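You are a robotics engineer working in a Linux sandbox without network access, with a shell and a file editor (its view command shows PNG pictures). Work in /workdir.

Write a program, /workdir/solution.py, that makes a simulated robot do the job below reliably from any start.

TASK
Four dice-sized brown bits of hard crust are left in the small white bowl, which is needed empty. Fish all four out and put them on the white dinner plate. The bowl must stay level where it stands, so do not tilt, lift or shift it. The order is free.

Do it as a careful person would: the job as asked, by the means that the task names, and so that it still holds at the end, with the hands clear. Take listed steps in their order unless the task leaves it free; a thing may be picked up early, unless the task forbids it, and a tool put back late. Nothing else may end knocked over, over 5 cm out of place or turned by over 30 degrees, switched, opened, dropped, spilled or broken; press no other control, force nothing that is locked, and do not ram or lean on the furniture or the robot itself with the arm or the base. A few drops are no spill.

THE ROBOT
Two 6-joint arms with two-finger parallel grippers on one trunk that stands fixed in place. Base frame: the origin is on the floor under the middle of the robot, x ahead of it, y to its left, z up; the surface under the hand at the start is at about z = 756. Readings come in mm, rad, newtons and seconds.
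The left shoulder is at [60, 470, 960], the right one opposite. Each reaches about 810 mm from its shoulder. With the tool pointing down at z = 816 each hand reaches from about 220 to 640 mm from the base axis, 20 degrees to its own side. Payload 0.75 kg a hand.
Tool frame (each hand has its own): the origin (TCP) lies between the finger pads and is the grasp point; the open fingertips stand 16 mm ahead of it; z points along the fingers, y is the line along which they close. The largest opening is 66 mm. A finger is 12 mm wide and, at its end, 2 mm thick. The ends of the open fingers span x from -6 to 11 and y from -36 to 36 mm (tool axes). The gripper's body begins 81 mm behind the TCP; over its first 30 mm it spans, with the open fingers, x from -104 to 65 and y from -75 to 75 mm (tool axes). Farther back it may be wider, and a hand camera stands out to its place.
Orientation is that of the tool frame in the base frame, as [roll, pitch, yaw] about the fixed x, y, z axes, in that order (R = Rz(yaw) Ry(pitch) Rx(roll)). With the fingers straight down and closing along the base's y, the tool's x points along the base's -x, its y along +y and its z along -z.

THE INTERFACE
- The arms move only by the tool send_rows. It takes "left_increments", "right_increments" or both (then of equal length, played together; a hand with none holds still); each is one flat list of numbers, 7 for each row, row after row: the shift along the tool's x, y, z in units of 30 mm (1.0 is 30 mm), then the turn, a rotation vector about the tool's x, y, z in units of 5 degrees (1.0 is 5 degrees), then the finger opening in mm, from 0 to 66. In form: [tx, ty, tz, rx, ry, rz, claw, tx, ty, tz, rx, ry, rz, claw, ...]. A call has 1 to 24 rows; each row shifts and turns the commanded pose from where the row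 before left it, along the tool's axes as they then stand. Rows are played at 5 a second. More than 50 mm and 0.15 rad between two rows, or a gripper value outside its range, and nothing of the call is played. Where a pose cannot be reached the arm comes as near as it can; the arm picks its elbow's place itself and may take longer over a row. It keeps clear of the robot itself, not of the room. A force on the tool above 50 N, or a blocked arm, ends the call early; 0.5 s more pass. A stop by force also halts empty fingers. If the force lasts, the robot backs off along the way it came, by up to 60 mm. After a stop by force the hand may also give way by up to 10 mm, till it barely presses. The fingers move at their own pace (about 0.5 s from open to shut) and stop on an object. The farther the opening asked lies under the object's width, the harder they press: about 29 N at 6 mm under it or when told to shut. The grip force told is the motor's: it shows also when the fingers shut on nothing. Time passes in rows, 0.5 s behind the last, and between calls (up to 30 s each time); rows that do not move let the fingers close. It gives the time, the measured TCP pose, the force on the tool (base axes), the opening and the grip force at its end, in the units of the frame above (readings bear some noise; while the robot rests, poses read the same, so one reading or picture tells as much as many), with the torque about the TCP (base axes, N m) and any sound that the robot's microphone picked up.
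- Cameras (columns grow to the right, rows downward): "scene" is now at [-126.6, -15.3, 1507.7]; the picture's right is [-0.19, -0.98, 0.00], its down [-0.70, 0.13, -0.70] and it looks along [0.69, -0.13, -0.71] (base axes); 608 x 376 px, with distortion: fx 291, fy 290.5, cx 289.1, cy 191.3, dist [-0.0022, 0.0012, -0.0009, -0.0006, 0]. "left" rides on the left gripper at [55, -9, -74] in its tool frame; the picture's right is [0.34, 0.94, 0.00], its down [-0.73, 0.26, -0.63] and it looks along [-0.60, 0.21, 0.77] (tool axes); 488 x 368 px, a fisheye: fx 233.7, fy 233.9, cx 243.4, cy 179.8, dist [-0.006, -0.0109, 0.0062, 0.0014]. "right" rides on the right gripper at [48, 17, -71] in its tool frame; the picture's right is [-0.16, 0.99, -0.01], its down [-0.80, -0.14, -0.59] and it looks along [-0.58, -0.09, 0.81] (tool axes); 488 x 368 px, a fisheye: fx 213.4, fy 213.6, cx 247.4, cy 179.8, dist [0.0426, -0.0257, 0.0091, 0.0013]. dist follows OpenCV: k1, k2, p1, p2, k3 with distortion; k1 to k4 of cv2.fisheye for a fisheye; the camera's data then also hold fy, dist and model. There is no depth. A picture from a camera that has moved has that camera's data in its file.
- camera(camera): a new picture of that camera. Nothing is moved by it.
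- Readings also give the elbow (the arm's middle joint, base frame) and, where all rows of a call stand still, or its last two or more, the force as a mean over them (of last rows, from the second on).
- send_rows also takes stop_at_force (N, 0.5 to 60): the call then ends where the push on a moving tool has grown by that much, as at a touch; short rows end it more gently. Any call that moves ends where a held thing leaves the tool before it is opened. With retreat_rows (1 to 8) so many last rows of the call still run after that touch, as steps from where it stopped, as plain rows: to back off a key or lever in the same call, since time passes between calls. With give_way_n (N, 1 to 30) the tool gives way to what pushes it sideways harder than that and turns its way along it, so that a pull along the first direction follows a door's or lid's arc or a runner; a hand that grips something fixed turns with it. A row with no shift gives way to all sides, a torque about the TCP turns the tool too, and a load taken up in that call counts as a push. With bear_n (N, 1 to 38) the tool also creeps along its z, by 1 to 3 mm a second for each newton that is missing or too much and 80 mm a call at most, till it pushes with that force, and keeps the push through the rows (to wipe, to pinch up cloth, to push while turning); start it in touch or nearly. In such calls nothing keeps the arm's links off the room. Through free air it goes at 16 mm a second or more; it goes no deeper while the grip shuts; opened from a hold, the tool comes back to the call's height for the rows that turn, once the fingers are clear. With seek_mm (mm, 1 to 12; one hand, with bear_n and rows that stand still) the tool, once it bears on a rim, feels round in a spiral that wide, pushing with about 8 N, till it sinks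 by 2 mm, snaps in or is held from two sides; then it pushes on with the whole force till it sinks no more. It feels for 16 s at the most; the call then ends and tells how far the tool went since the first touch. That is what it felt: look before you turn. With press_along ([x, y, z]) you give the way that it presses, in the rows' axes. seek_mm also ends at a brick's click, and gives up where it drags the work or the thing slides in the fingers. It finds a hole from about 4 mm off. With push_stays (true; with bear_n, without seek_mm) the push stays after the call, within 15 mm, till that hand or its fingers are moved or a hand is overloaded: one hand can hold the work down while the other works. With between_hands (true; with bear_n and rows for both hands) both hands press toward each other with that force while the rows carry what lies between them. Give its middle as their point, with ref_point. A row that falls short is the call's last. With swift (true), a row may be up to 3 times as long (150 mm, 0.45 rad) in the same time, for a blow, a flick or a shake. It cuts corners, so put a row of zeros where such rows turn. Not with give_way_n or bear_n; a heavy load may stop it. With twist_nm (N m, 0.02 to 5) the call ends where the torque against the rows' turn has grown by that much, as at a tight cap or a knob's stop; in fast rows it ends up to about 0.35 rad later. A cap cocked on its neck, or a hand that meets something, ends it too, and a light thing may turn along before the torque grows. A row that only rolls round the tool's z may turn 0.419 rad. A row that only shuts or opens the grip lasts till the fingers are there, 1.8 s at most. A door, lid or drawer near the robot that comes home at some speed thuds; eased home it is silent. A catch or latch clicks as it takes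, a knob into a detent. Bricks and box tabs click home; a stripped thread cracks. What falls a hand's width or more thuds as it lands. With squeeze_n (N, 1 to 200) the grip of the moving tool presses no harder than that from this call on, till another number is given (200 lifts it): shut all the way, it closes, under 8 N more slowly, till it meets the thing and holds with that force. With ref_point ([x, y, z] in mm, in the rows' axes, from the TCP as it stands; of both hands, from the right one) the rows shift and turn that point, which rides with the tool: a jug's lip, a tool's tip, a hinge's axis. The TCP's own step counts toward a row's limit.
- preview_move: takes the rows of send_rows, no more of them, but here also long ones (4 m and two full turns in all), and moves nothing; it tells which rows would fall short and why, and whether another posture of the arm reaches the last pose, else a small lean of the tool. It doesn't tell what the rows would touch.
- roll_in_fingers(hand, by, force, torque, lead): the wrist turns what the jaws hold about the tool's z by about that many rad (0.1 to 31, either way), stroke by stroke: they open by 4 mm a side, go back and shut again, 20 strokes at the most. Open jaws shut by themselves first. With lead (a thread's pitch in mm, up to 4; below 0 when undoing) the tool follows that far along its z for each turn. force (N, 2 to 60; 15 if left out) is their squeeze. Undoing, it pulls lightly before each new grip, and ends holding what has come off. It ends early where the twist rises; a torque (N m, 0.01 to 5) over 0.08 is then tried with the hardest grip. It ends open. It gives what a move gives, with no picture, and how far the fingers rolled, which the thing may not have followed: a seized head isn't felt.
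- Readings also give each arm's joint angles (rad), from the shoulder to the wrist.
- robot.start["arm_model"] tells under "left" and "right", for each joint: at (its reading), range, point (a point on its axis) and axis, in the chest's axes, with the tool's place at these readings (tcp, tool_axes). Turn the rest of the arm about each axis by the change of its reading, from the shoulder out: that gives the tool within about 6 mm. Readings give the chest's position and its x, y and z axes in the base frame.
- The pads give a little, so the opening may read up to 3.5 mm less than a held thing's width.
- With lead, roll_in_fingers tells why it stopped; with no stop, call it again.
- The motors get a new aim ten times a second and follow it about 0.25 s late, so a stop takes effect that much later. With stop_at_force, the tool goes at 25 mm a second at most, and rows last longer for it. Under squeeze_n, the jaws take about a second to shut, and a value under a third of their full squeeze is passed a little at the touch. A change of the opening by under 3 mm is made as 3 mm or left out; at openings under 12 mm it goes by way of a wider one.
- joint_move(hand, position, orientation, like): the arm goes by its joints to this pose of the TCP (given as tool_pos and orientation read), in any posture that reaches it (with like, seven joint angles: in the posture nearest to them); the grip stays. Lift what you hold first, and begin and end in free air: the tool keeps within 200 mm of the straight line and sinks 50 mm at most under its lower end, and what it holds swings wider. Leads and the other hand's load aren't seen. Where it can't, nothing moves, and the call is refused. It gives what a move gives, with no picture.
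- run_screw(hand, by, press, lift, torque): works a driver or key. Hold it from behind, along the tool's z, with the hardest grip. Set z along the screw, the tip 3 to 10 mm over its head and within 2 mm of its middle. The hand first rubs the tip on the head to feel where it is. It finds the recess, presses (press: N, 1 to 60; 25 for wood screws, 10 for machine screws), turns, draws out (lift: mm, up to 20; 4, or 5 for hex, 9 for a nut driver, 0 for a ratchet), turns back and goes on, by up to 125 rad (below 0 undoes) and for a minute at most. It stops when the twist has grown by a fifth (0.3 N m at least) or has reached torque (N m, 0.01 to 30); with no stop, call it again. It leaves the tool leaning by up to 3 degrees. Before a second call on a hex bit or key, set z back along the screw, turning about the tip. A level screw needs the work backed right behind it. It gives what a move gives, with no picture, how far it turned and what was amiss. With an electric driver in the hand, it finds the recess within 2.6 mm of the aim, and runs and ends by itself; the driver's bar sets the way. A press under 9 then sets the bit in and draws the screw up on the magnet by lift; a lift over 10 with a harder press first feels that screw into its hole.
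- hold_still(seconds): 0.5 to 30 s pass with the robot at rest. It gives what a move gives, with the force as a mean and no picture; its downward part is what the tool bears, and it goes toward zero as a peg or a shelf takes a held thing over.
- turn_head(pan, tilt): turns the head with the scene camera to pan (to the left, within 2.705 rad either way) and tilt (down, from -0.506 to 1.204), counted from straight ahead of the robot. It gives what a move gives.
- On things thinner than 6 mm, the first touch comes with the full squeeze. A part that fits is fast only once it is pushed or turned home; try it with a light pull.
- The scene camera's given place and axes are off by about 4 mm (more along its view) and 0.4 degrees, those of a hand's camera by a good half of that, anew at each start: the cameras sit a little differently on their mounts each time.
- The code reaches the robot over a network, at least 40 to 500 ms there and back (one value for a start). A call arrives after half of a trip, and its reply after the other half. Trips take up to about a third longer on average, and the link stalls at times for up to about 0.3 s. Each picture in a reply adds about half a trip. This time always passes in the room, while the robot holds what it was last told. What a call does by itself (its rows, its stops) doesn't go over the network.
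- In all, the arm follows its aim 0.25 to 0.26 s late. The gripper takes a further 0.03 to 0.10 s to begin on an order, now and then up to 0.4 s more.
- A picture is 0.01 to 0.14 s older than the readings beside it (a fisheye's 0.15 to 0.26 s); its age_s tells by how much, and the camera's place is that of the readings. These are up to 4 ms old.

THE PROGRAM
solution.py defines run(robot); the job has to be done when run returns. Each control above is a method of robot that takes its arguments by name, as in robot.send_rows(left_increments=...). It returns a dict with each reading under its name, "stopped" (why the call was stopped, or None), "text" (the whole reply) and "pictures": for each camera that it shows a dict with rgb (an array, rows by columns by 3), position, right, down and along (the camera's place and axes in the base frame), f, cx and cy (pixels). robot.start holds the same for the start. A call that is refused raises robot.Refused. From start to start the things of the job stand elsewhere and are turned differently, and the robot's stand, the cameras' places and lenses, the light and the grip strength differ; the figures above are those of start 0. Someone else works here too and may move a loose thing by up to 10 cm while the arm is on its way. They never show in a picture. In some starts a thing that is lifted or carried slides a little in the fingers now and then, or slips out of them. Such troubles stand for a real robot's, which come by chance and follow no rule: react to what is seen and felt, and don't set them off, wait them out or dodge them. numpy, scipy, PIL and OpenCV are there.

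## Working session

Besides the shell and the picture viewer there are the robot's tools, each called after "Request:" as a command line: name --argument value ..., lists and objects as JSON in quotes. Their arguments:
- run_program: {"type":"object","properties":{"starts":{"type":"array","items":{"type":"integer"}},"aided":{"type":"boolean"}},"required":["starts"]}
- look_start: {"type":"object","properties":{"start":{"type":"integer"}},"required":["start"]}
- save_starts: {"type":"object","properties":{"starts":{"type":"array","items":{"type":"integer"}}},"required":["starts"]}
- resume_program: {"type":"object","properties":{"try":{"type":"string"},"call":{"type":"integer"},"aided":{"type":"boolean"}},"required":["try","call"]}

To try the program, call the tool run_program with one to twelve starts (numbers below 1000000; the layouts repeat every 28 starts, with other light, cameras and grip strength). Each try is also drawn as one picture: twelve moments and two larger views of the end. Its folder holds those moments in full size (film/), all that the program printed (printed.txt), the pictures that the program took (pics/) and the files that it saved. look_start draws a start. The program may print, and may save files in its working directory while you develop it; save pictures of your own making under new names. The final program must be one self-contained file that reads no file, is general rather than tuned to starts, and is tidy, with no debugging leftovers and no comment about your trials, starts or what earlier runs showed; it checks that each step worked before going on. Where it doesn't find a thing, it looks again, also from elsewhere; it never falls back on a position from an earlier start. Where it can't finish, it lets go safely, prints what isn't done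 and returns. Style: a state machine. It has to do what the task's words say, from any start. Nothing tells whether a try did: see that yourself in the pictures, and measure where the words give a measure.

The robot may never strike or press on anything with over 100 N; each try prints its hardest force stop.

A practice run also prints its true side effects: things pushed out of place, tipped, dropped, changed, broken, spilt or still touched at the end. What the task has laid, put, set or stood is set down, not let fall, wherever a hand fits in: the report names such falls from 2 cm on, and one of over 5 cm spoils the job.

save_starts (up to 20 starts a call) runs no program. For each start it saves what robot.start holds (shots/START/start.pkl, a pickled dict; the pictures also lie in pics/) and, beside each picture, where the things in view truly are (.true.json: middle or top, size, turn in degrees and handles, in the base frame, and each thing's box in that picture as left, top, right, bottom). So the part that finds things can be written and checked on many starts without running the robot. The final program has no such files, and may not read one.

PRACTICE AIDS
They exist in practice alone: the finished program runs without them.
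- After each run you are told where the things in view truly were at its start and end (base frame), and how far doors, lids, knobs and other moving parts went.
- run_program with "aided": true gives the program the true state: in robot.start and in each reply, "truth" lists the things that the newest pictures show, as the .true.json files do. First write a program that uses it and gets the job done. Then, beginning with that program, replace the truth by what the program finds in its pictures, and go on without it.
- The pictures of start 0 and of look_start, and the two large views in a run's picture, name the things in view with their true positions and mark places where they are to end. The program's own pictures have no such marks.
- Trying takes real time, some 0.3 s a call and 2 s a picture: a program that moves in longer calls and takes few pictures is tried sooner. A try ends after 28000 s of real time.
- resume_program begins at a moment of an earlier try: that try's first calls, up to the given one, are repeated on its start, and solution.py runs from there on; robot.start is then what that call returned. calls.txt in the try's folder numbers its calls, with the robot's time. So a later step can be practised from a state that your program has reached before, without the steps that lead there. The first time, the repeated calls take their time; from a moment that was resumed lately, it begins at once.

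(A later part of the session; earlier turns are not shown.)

View /workdir/runs/071_start69/film.png

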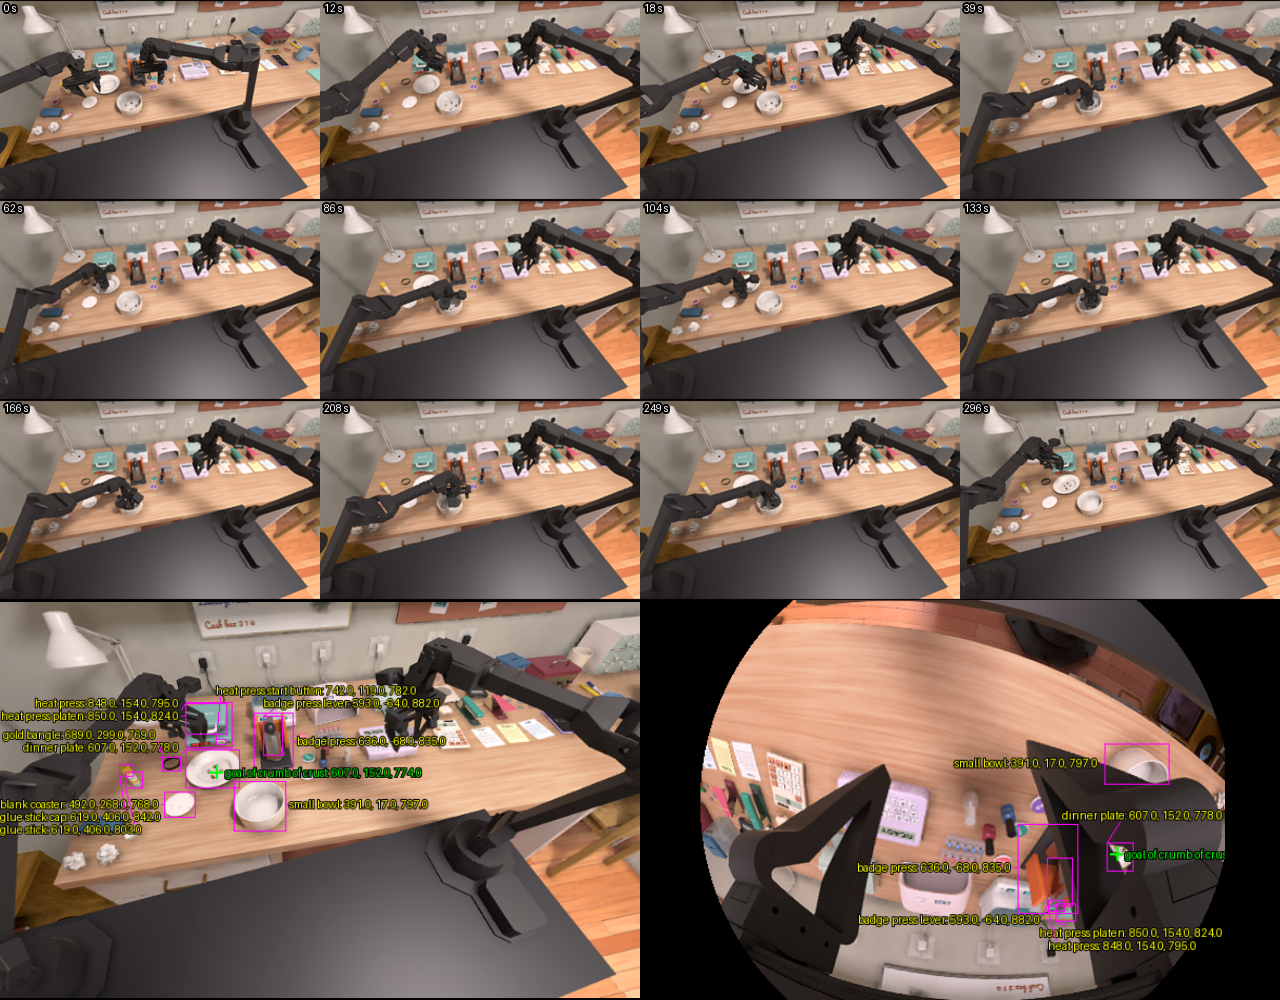

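View /workdir/runs/071_start59/film.png

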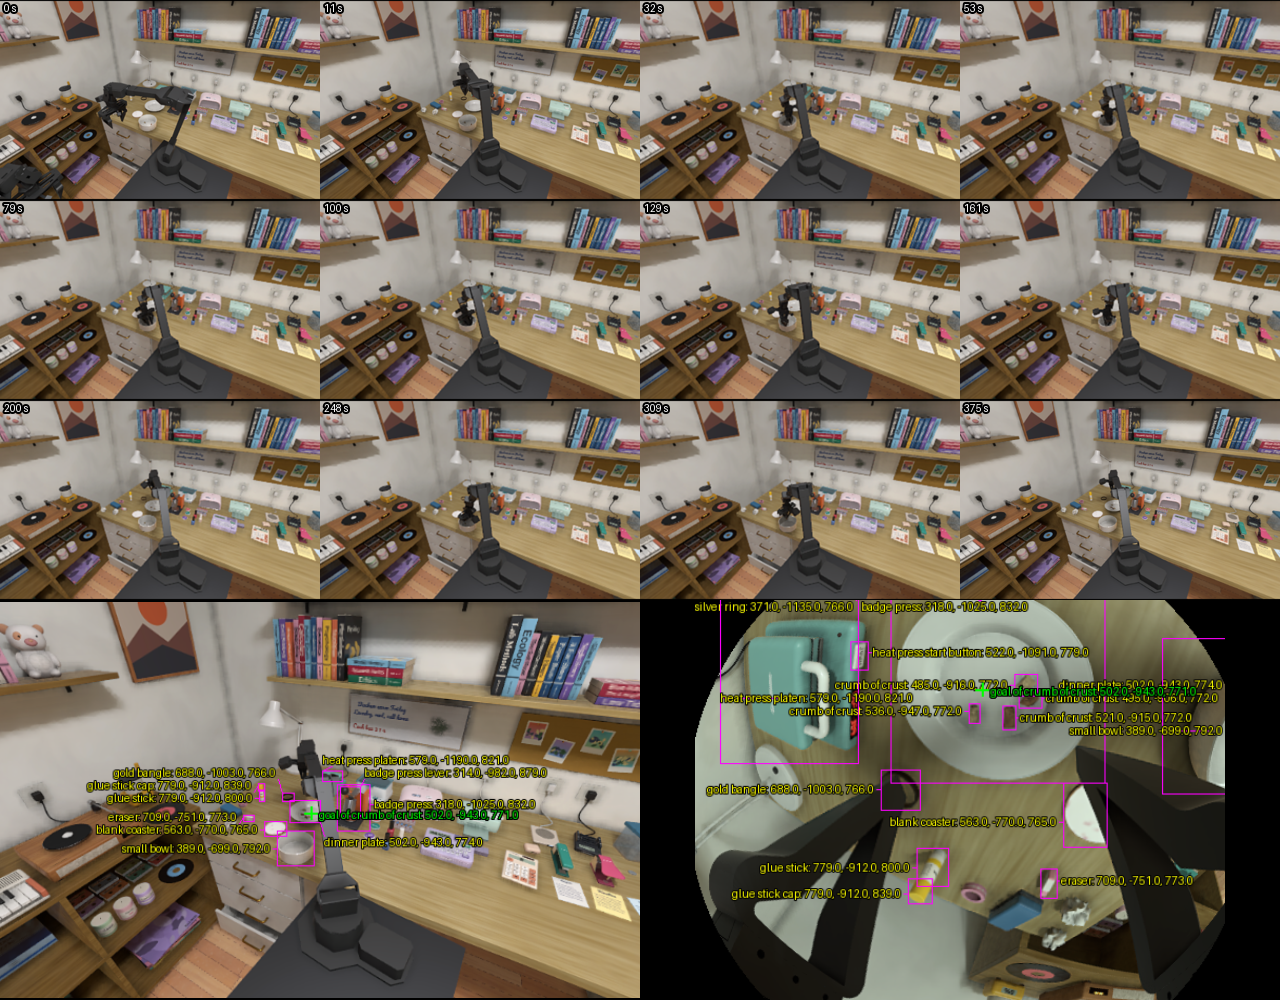

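View /workdir/runs/071_start75/film.png

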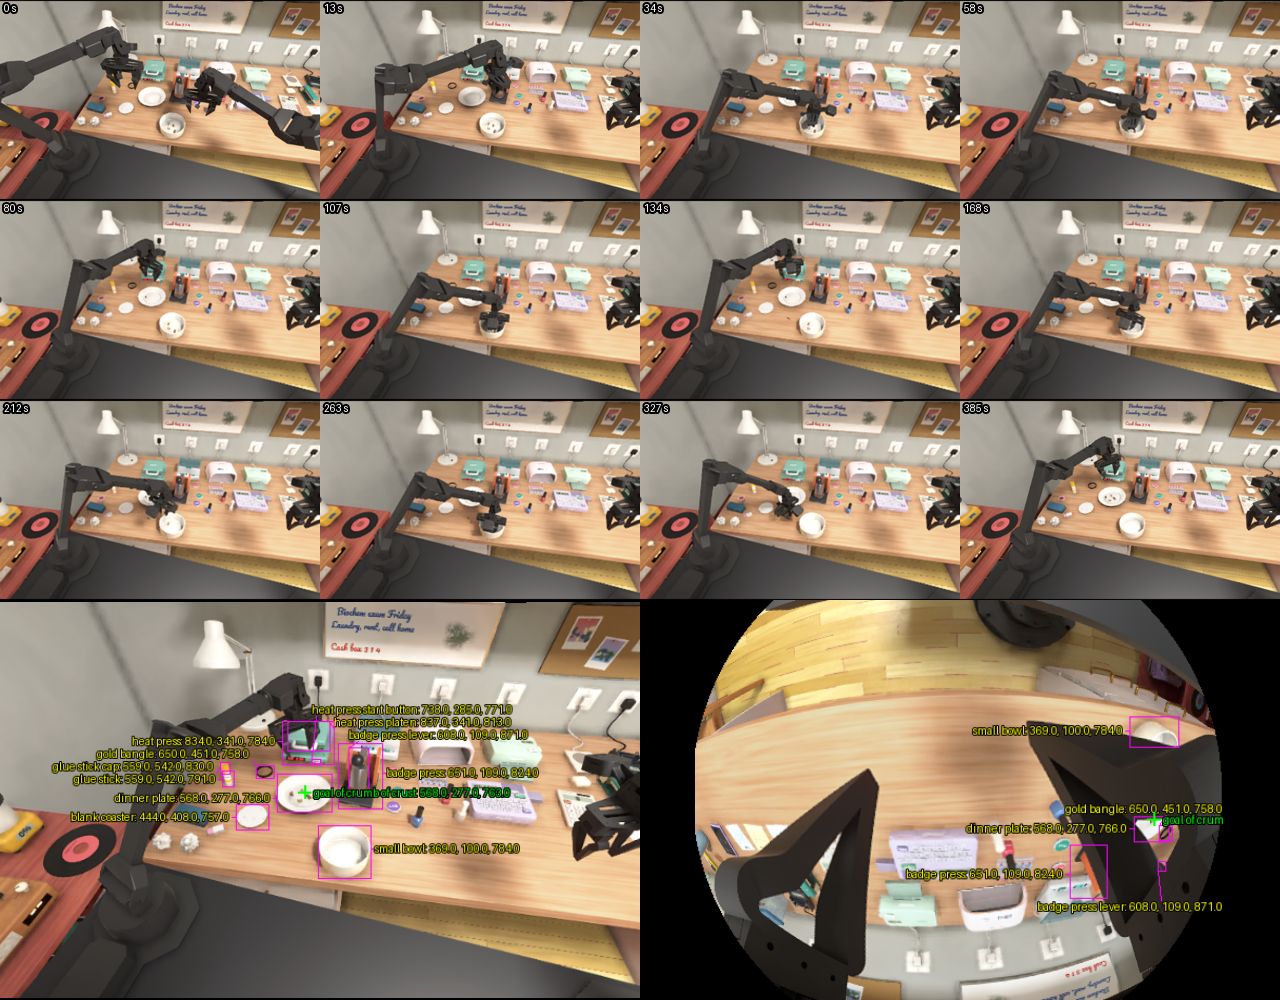

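```bash
cd /workdir && cat bt.py; for d in runs/071_*; do cmp $d/solution.py solution.py && echo "$d same"; done; grep -n -B3 -A3 "left the tool" runs/071_start59/calls.txt runs/071_start75/calls.txt | cut -c1-260 | head -60
```

```text
from lib import *
import json,os
run=sys.argv[1]; xy=np.array(list(map(float,sys.argv[2:4]))); rim=float(sys.argv[4]); R=float(sys.argv[5])
C=[l.split() for l in open(f'runs/{run}/calls.txt') if 'camera' in l]
F=sorted(f for f in glob.glob(f'runs/{run}/pics/*.png') if not os.path.basename(f).startswith('000'))
for f,c in zip(F,C):
    if 'scene' in f: continue
    p=json.load(open(f[:-3]+'json')); p['rgb']=cv2.imread(f)[...,::-1]; v=View(p)
    if length(v.position[:2]-xy)>110 or v.position[2]<rim+170: continue
    d=find_dish(v,Dish(xy,R,rim,rim-48),disc(xy,60,6.),.15)
    if d: print(os.path.basename(f)[:3],'call',c[0],(d.xy-xy).round(),'h%.0f'%np.degrees(bearing(v.axes[:,2])),end=' | ')
runs/071_start59 same
runs/071_start60 same
runs/071_start61 same
runs/071_start62 same
runs/071_start63 same
runs/071_start64 same
runs/071_start65 same
runs/071_start66 same
runs/071_start69 same
runs/071_start75 same
```

```bash
cd /workdir && ls runs/071_start69/film; python - <<'E'
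import cv2,glob,numpy as np,os
tiles=[]
for d in sorted(glob.glob('runs/071_*')):
    fs=[f for f in sorted(glob.glob(d+'/pics/*.png')) if 'scene' not in f]
    im=cv2.imread(fs[-1]); im=cv2.resize(im,(400,300))
    cv2.putText(im,d[-7:]+' '+os.path.basename(fs[-1]),(4,16),0,.5,(0,255,255),1)
    tiles.append(im)
tiles+= [np.zeros_like(tiles[0])]*2
cv2.imwrite('/tmp/final_views.png',np.vstack([np.hstack(tiles[i:i+4]) for i in (0,4,8)]))
fs=sorted(glob.glob('runs/071_start69/film/*.png'))+sorted(glob.glob('runs/071_start69/film/*.jpg'))
ims=[cv2.imread(f) for f in fs]
print([(os.path.basename(f),i.shape) for f,i in zip(fs,ims)])
a,b=ims[0],ims[11]
h,w=a.shape[:2]
x0,x1,y0,y1=int(w*.24),int(w*.50),int(h*.34),int(h*.62)
cv2.imwrite('/tmp/b69.png',np.hstack([cv2.resize(i[y0:y1,x0:x1],None,fx=4,fy=4,interpolation=cv2.INTER_CUBIC) for i in (a,b)]))
E
```

```text
00_0s.png
01_12s.png
02_18s.png
03_39s.png
04_62s.png
05_86s.png
06_104s.png
07_133s.png
08_166s.png
09_208s.png
10_249s.png
11_296s.png
[('00_0s.png', (400, 640, 3)), ('01_12s.png', (400, 640, 3)), ('02_18s.png', (400, 640, 3)), ('03_39s.png', (400, 640, 3)), ('04_62s.png', (400, 640, 3)), ('05_86s.png', (400, 640, 3)), ('06_104s.png', (400, 640, 3)), ('07_133s.png', (400, 640, 3)), ('08_166s.png', (400, 640, 3)), ('09_208s.png', (400, 640, 3)), ('10_249s.png', (400, 640, 3)), ('11_296s.png', (400, 640, 3))]
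```

View /tmp/final_views.png

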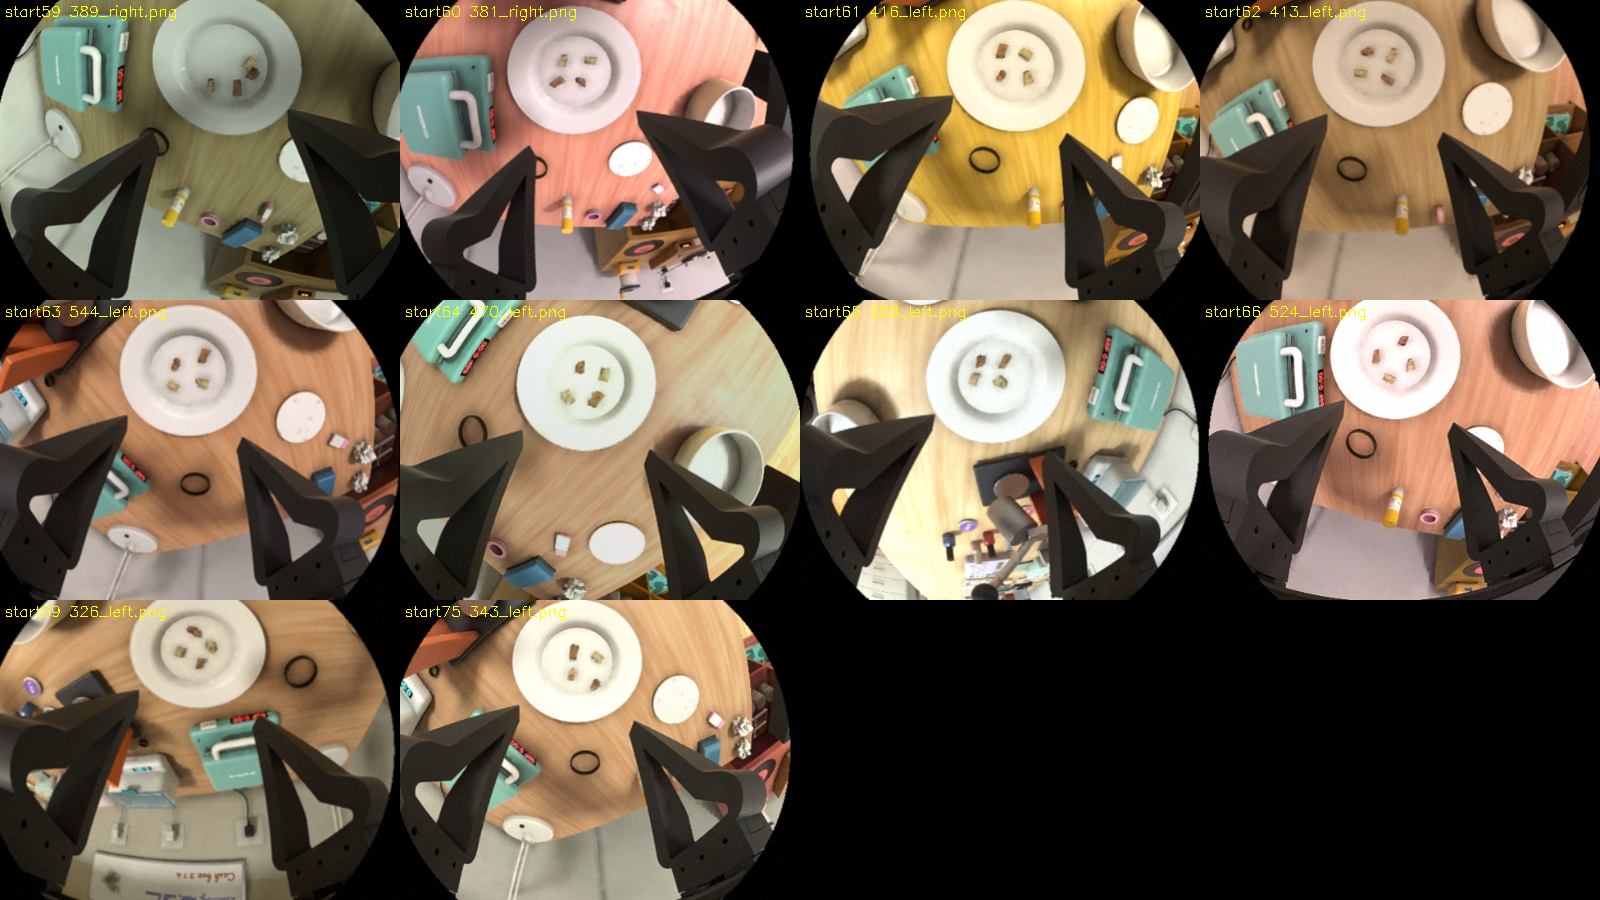

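View /tmp/b69.png

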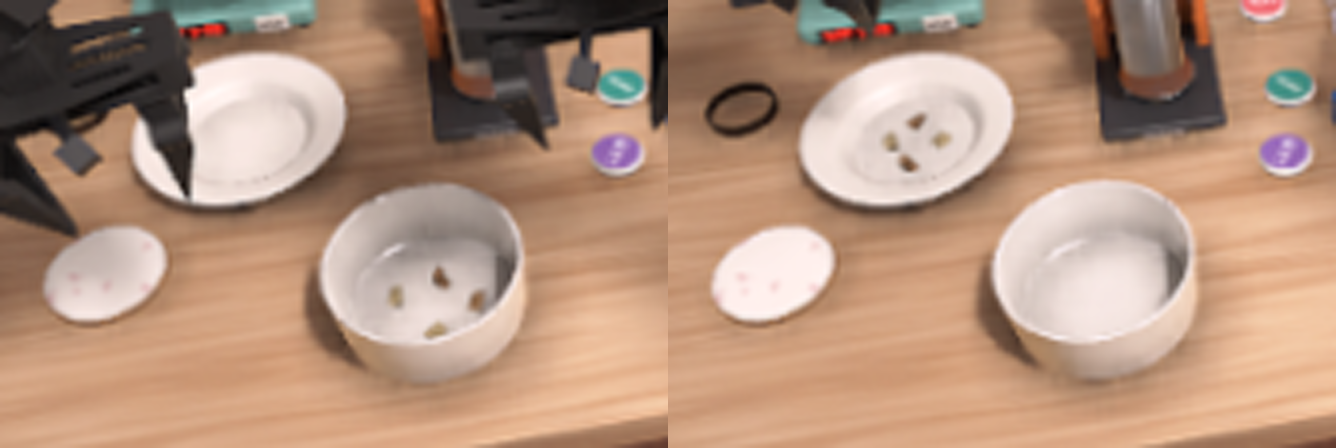

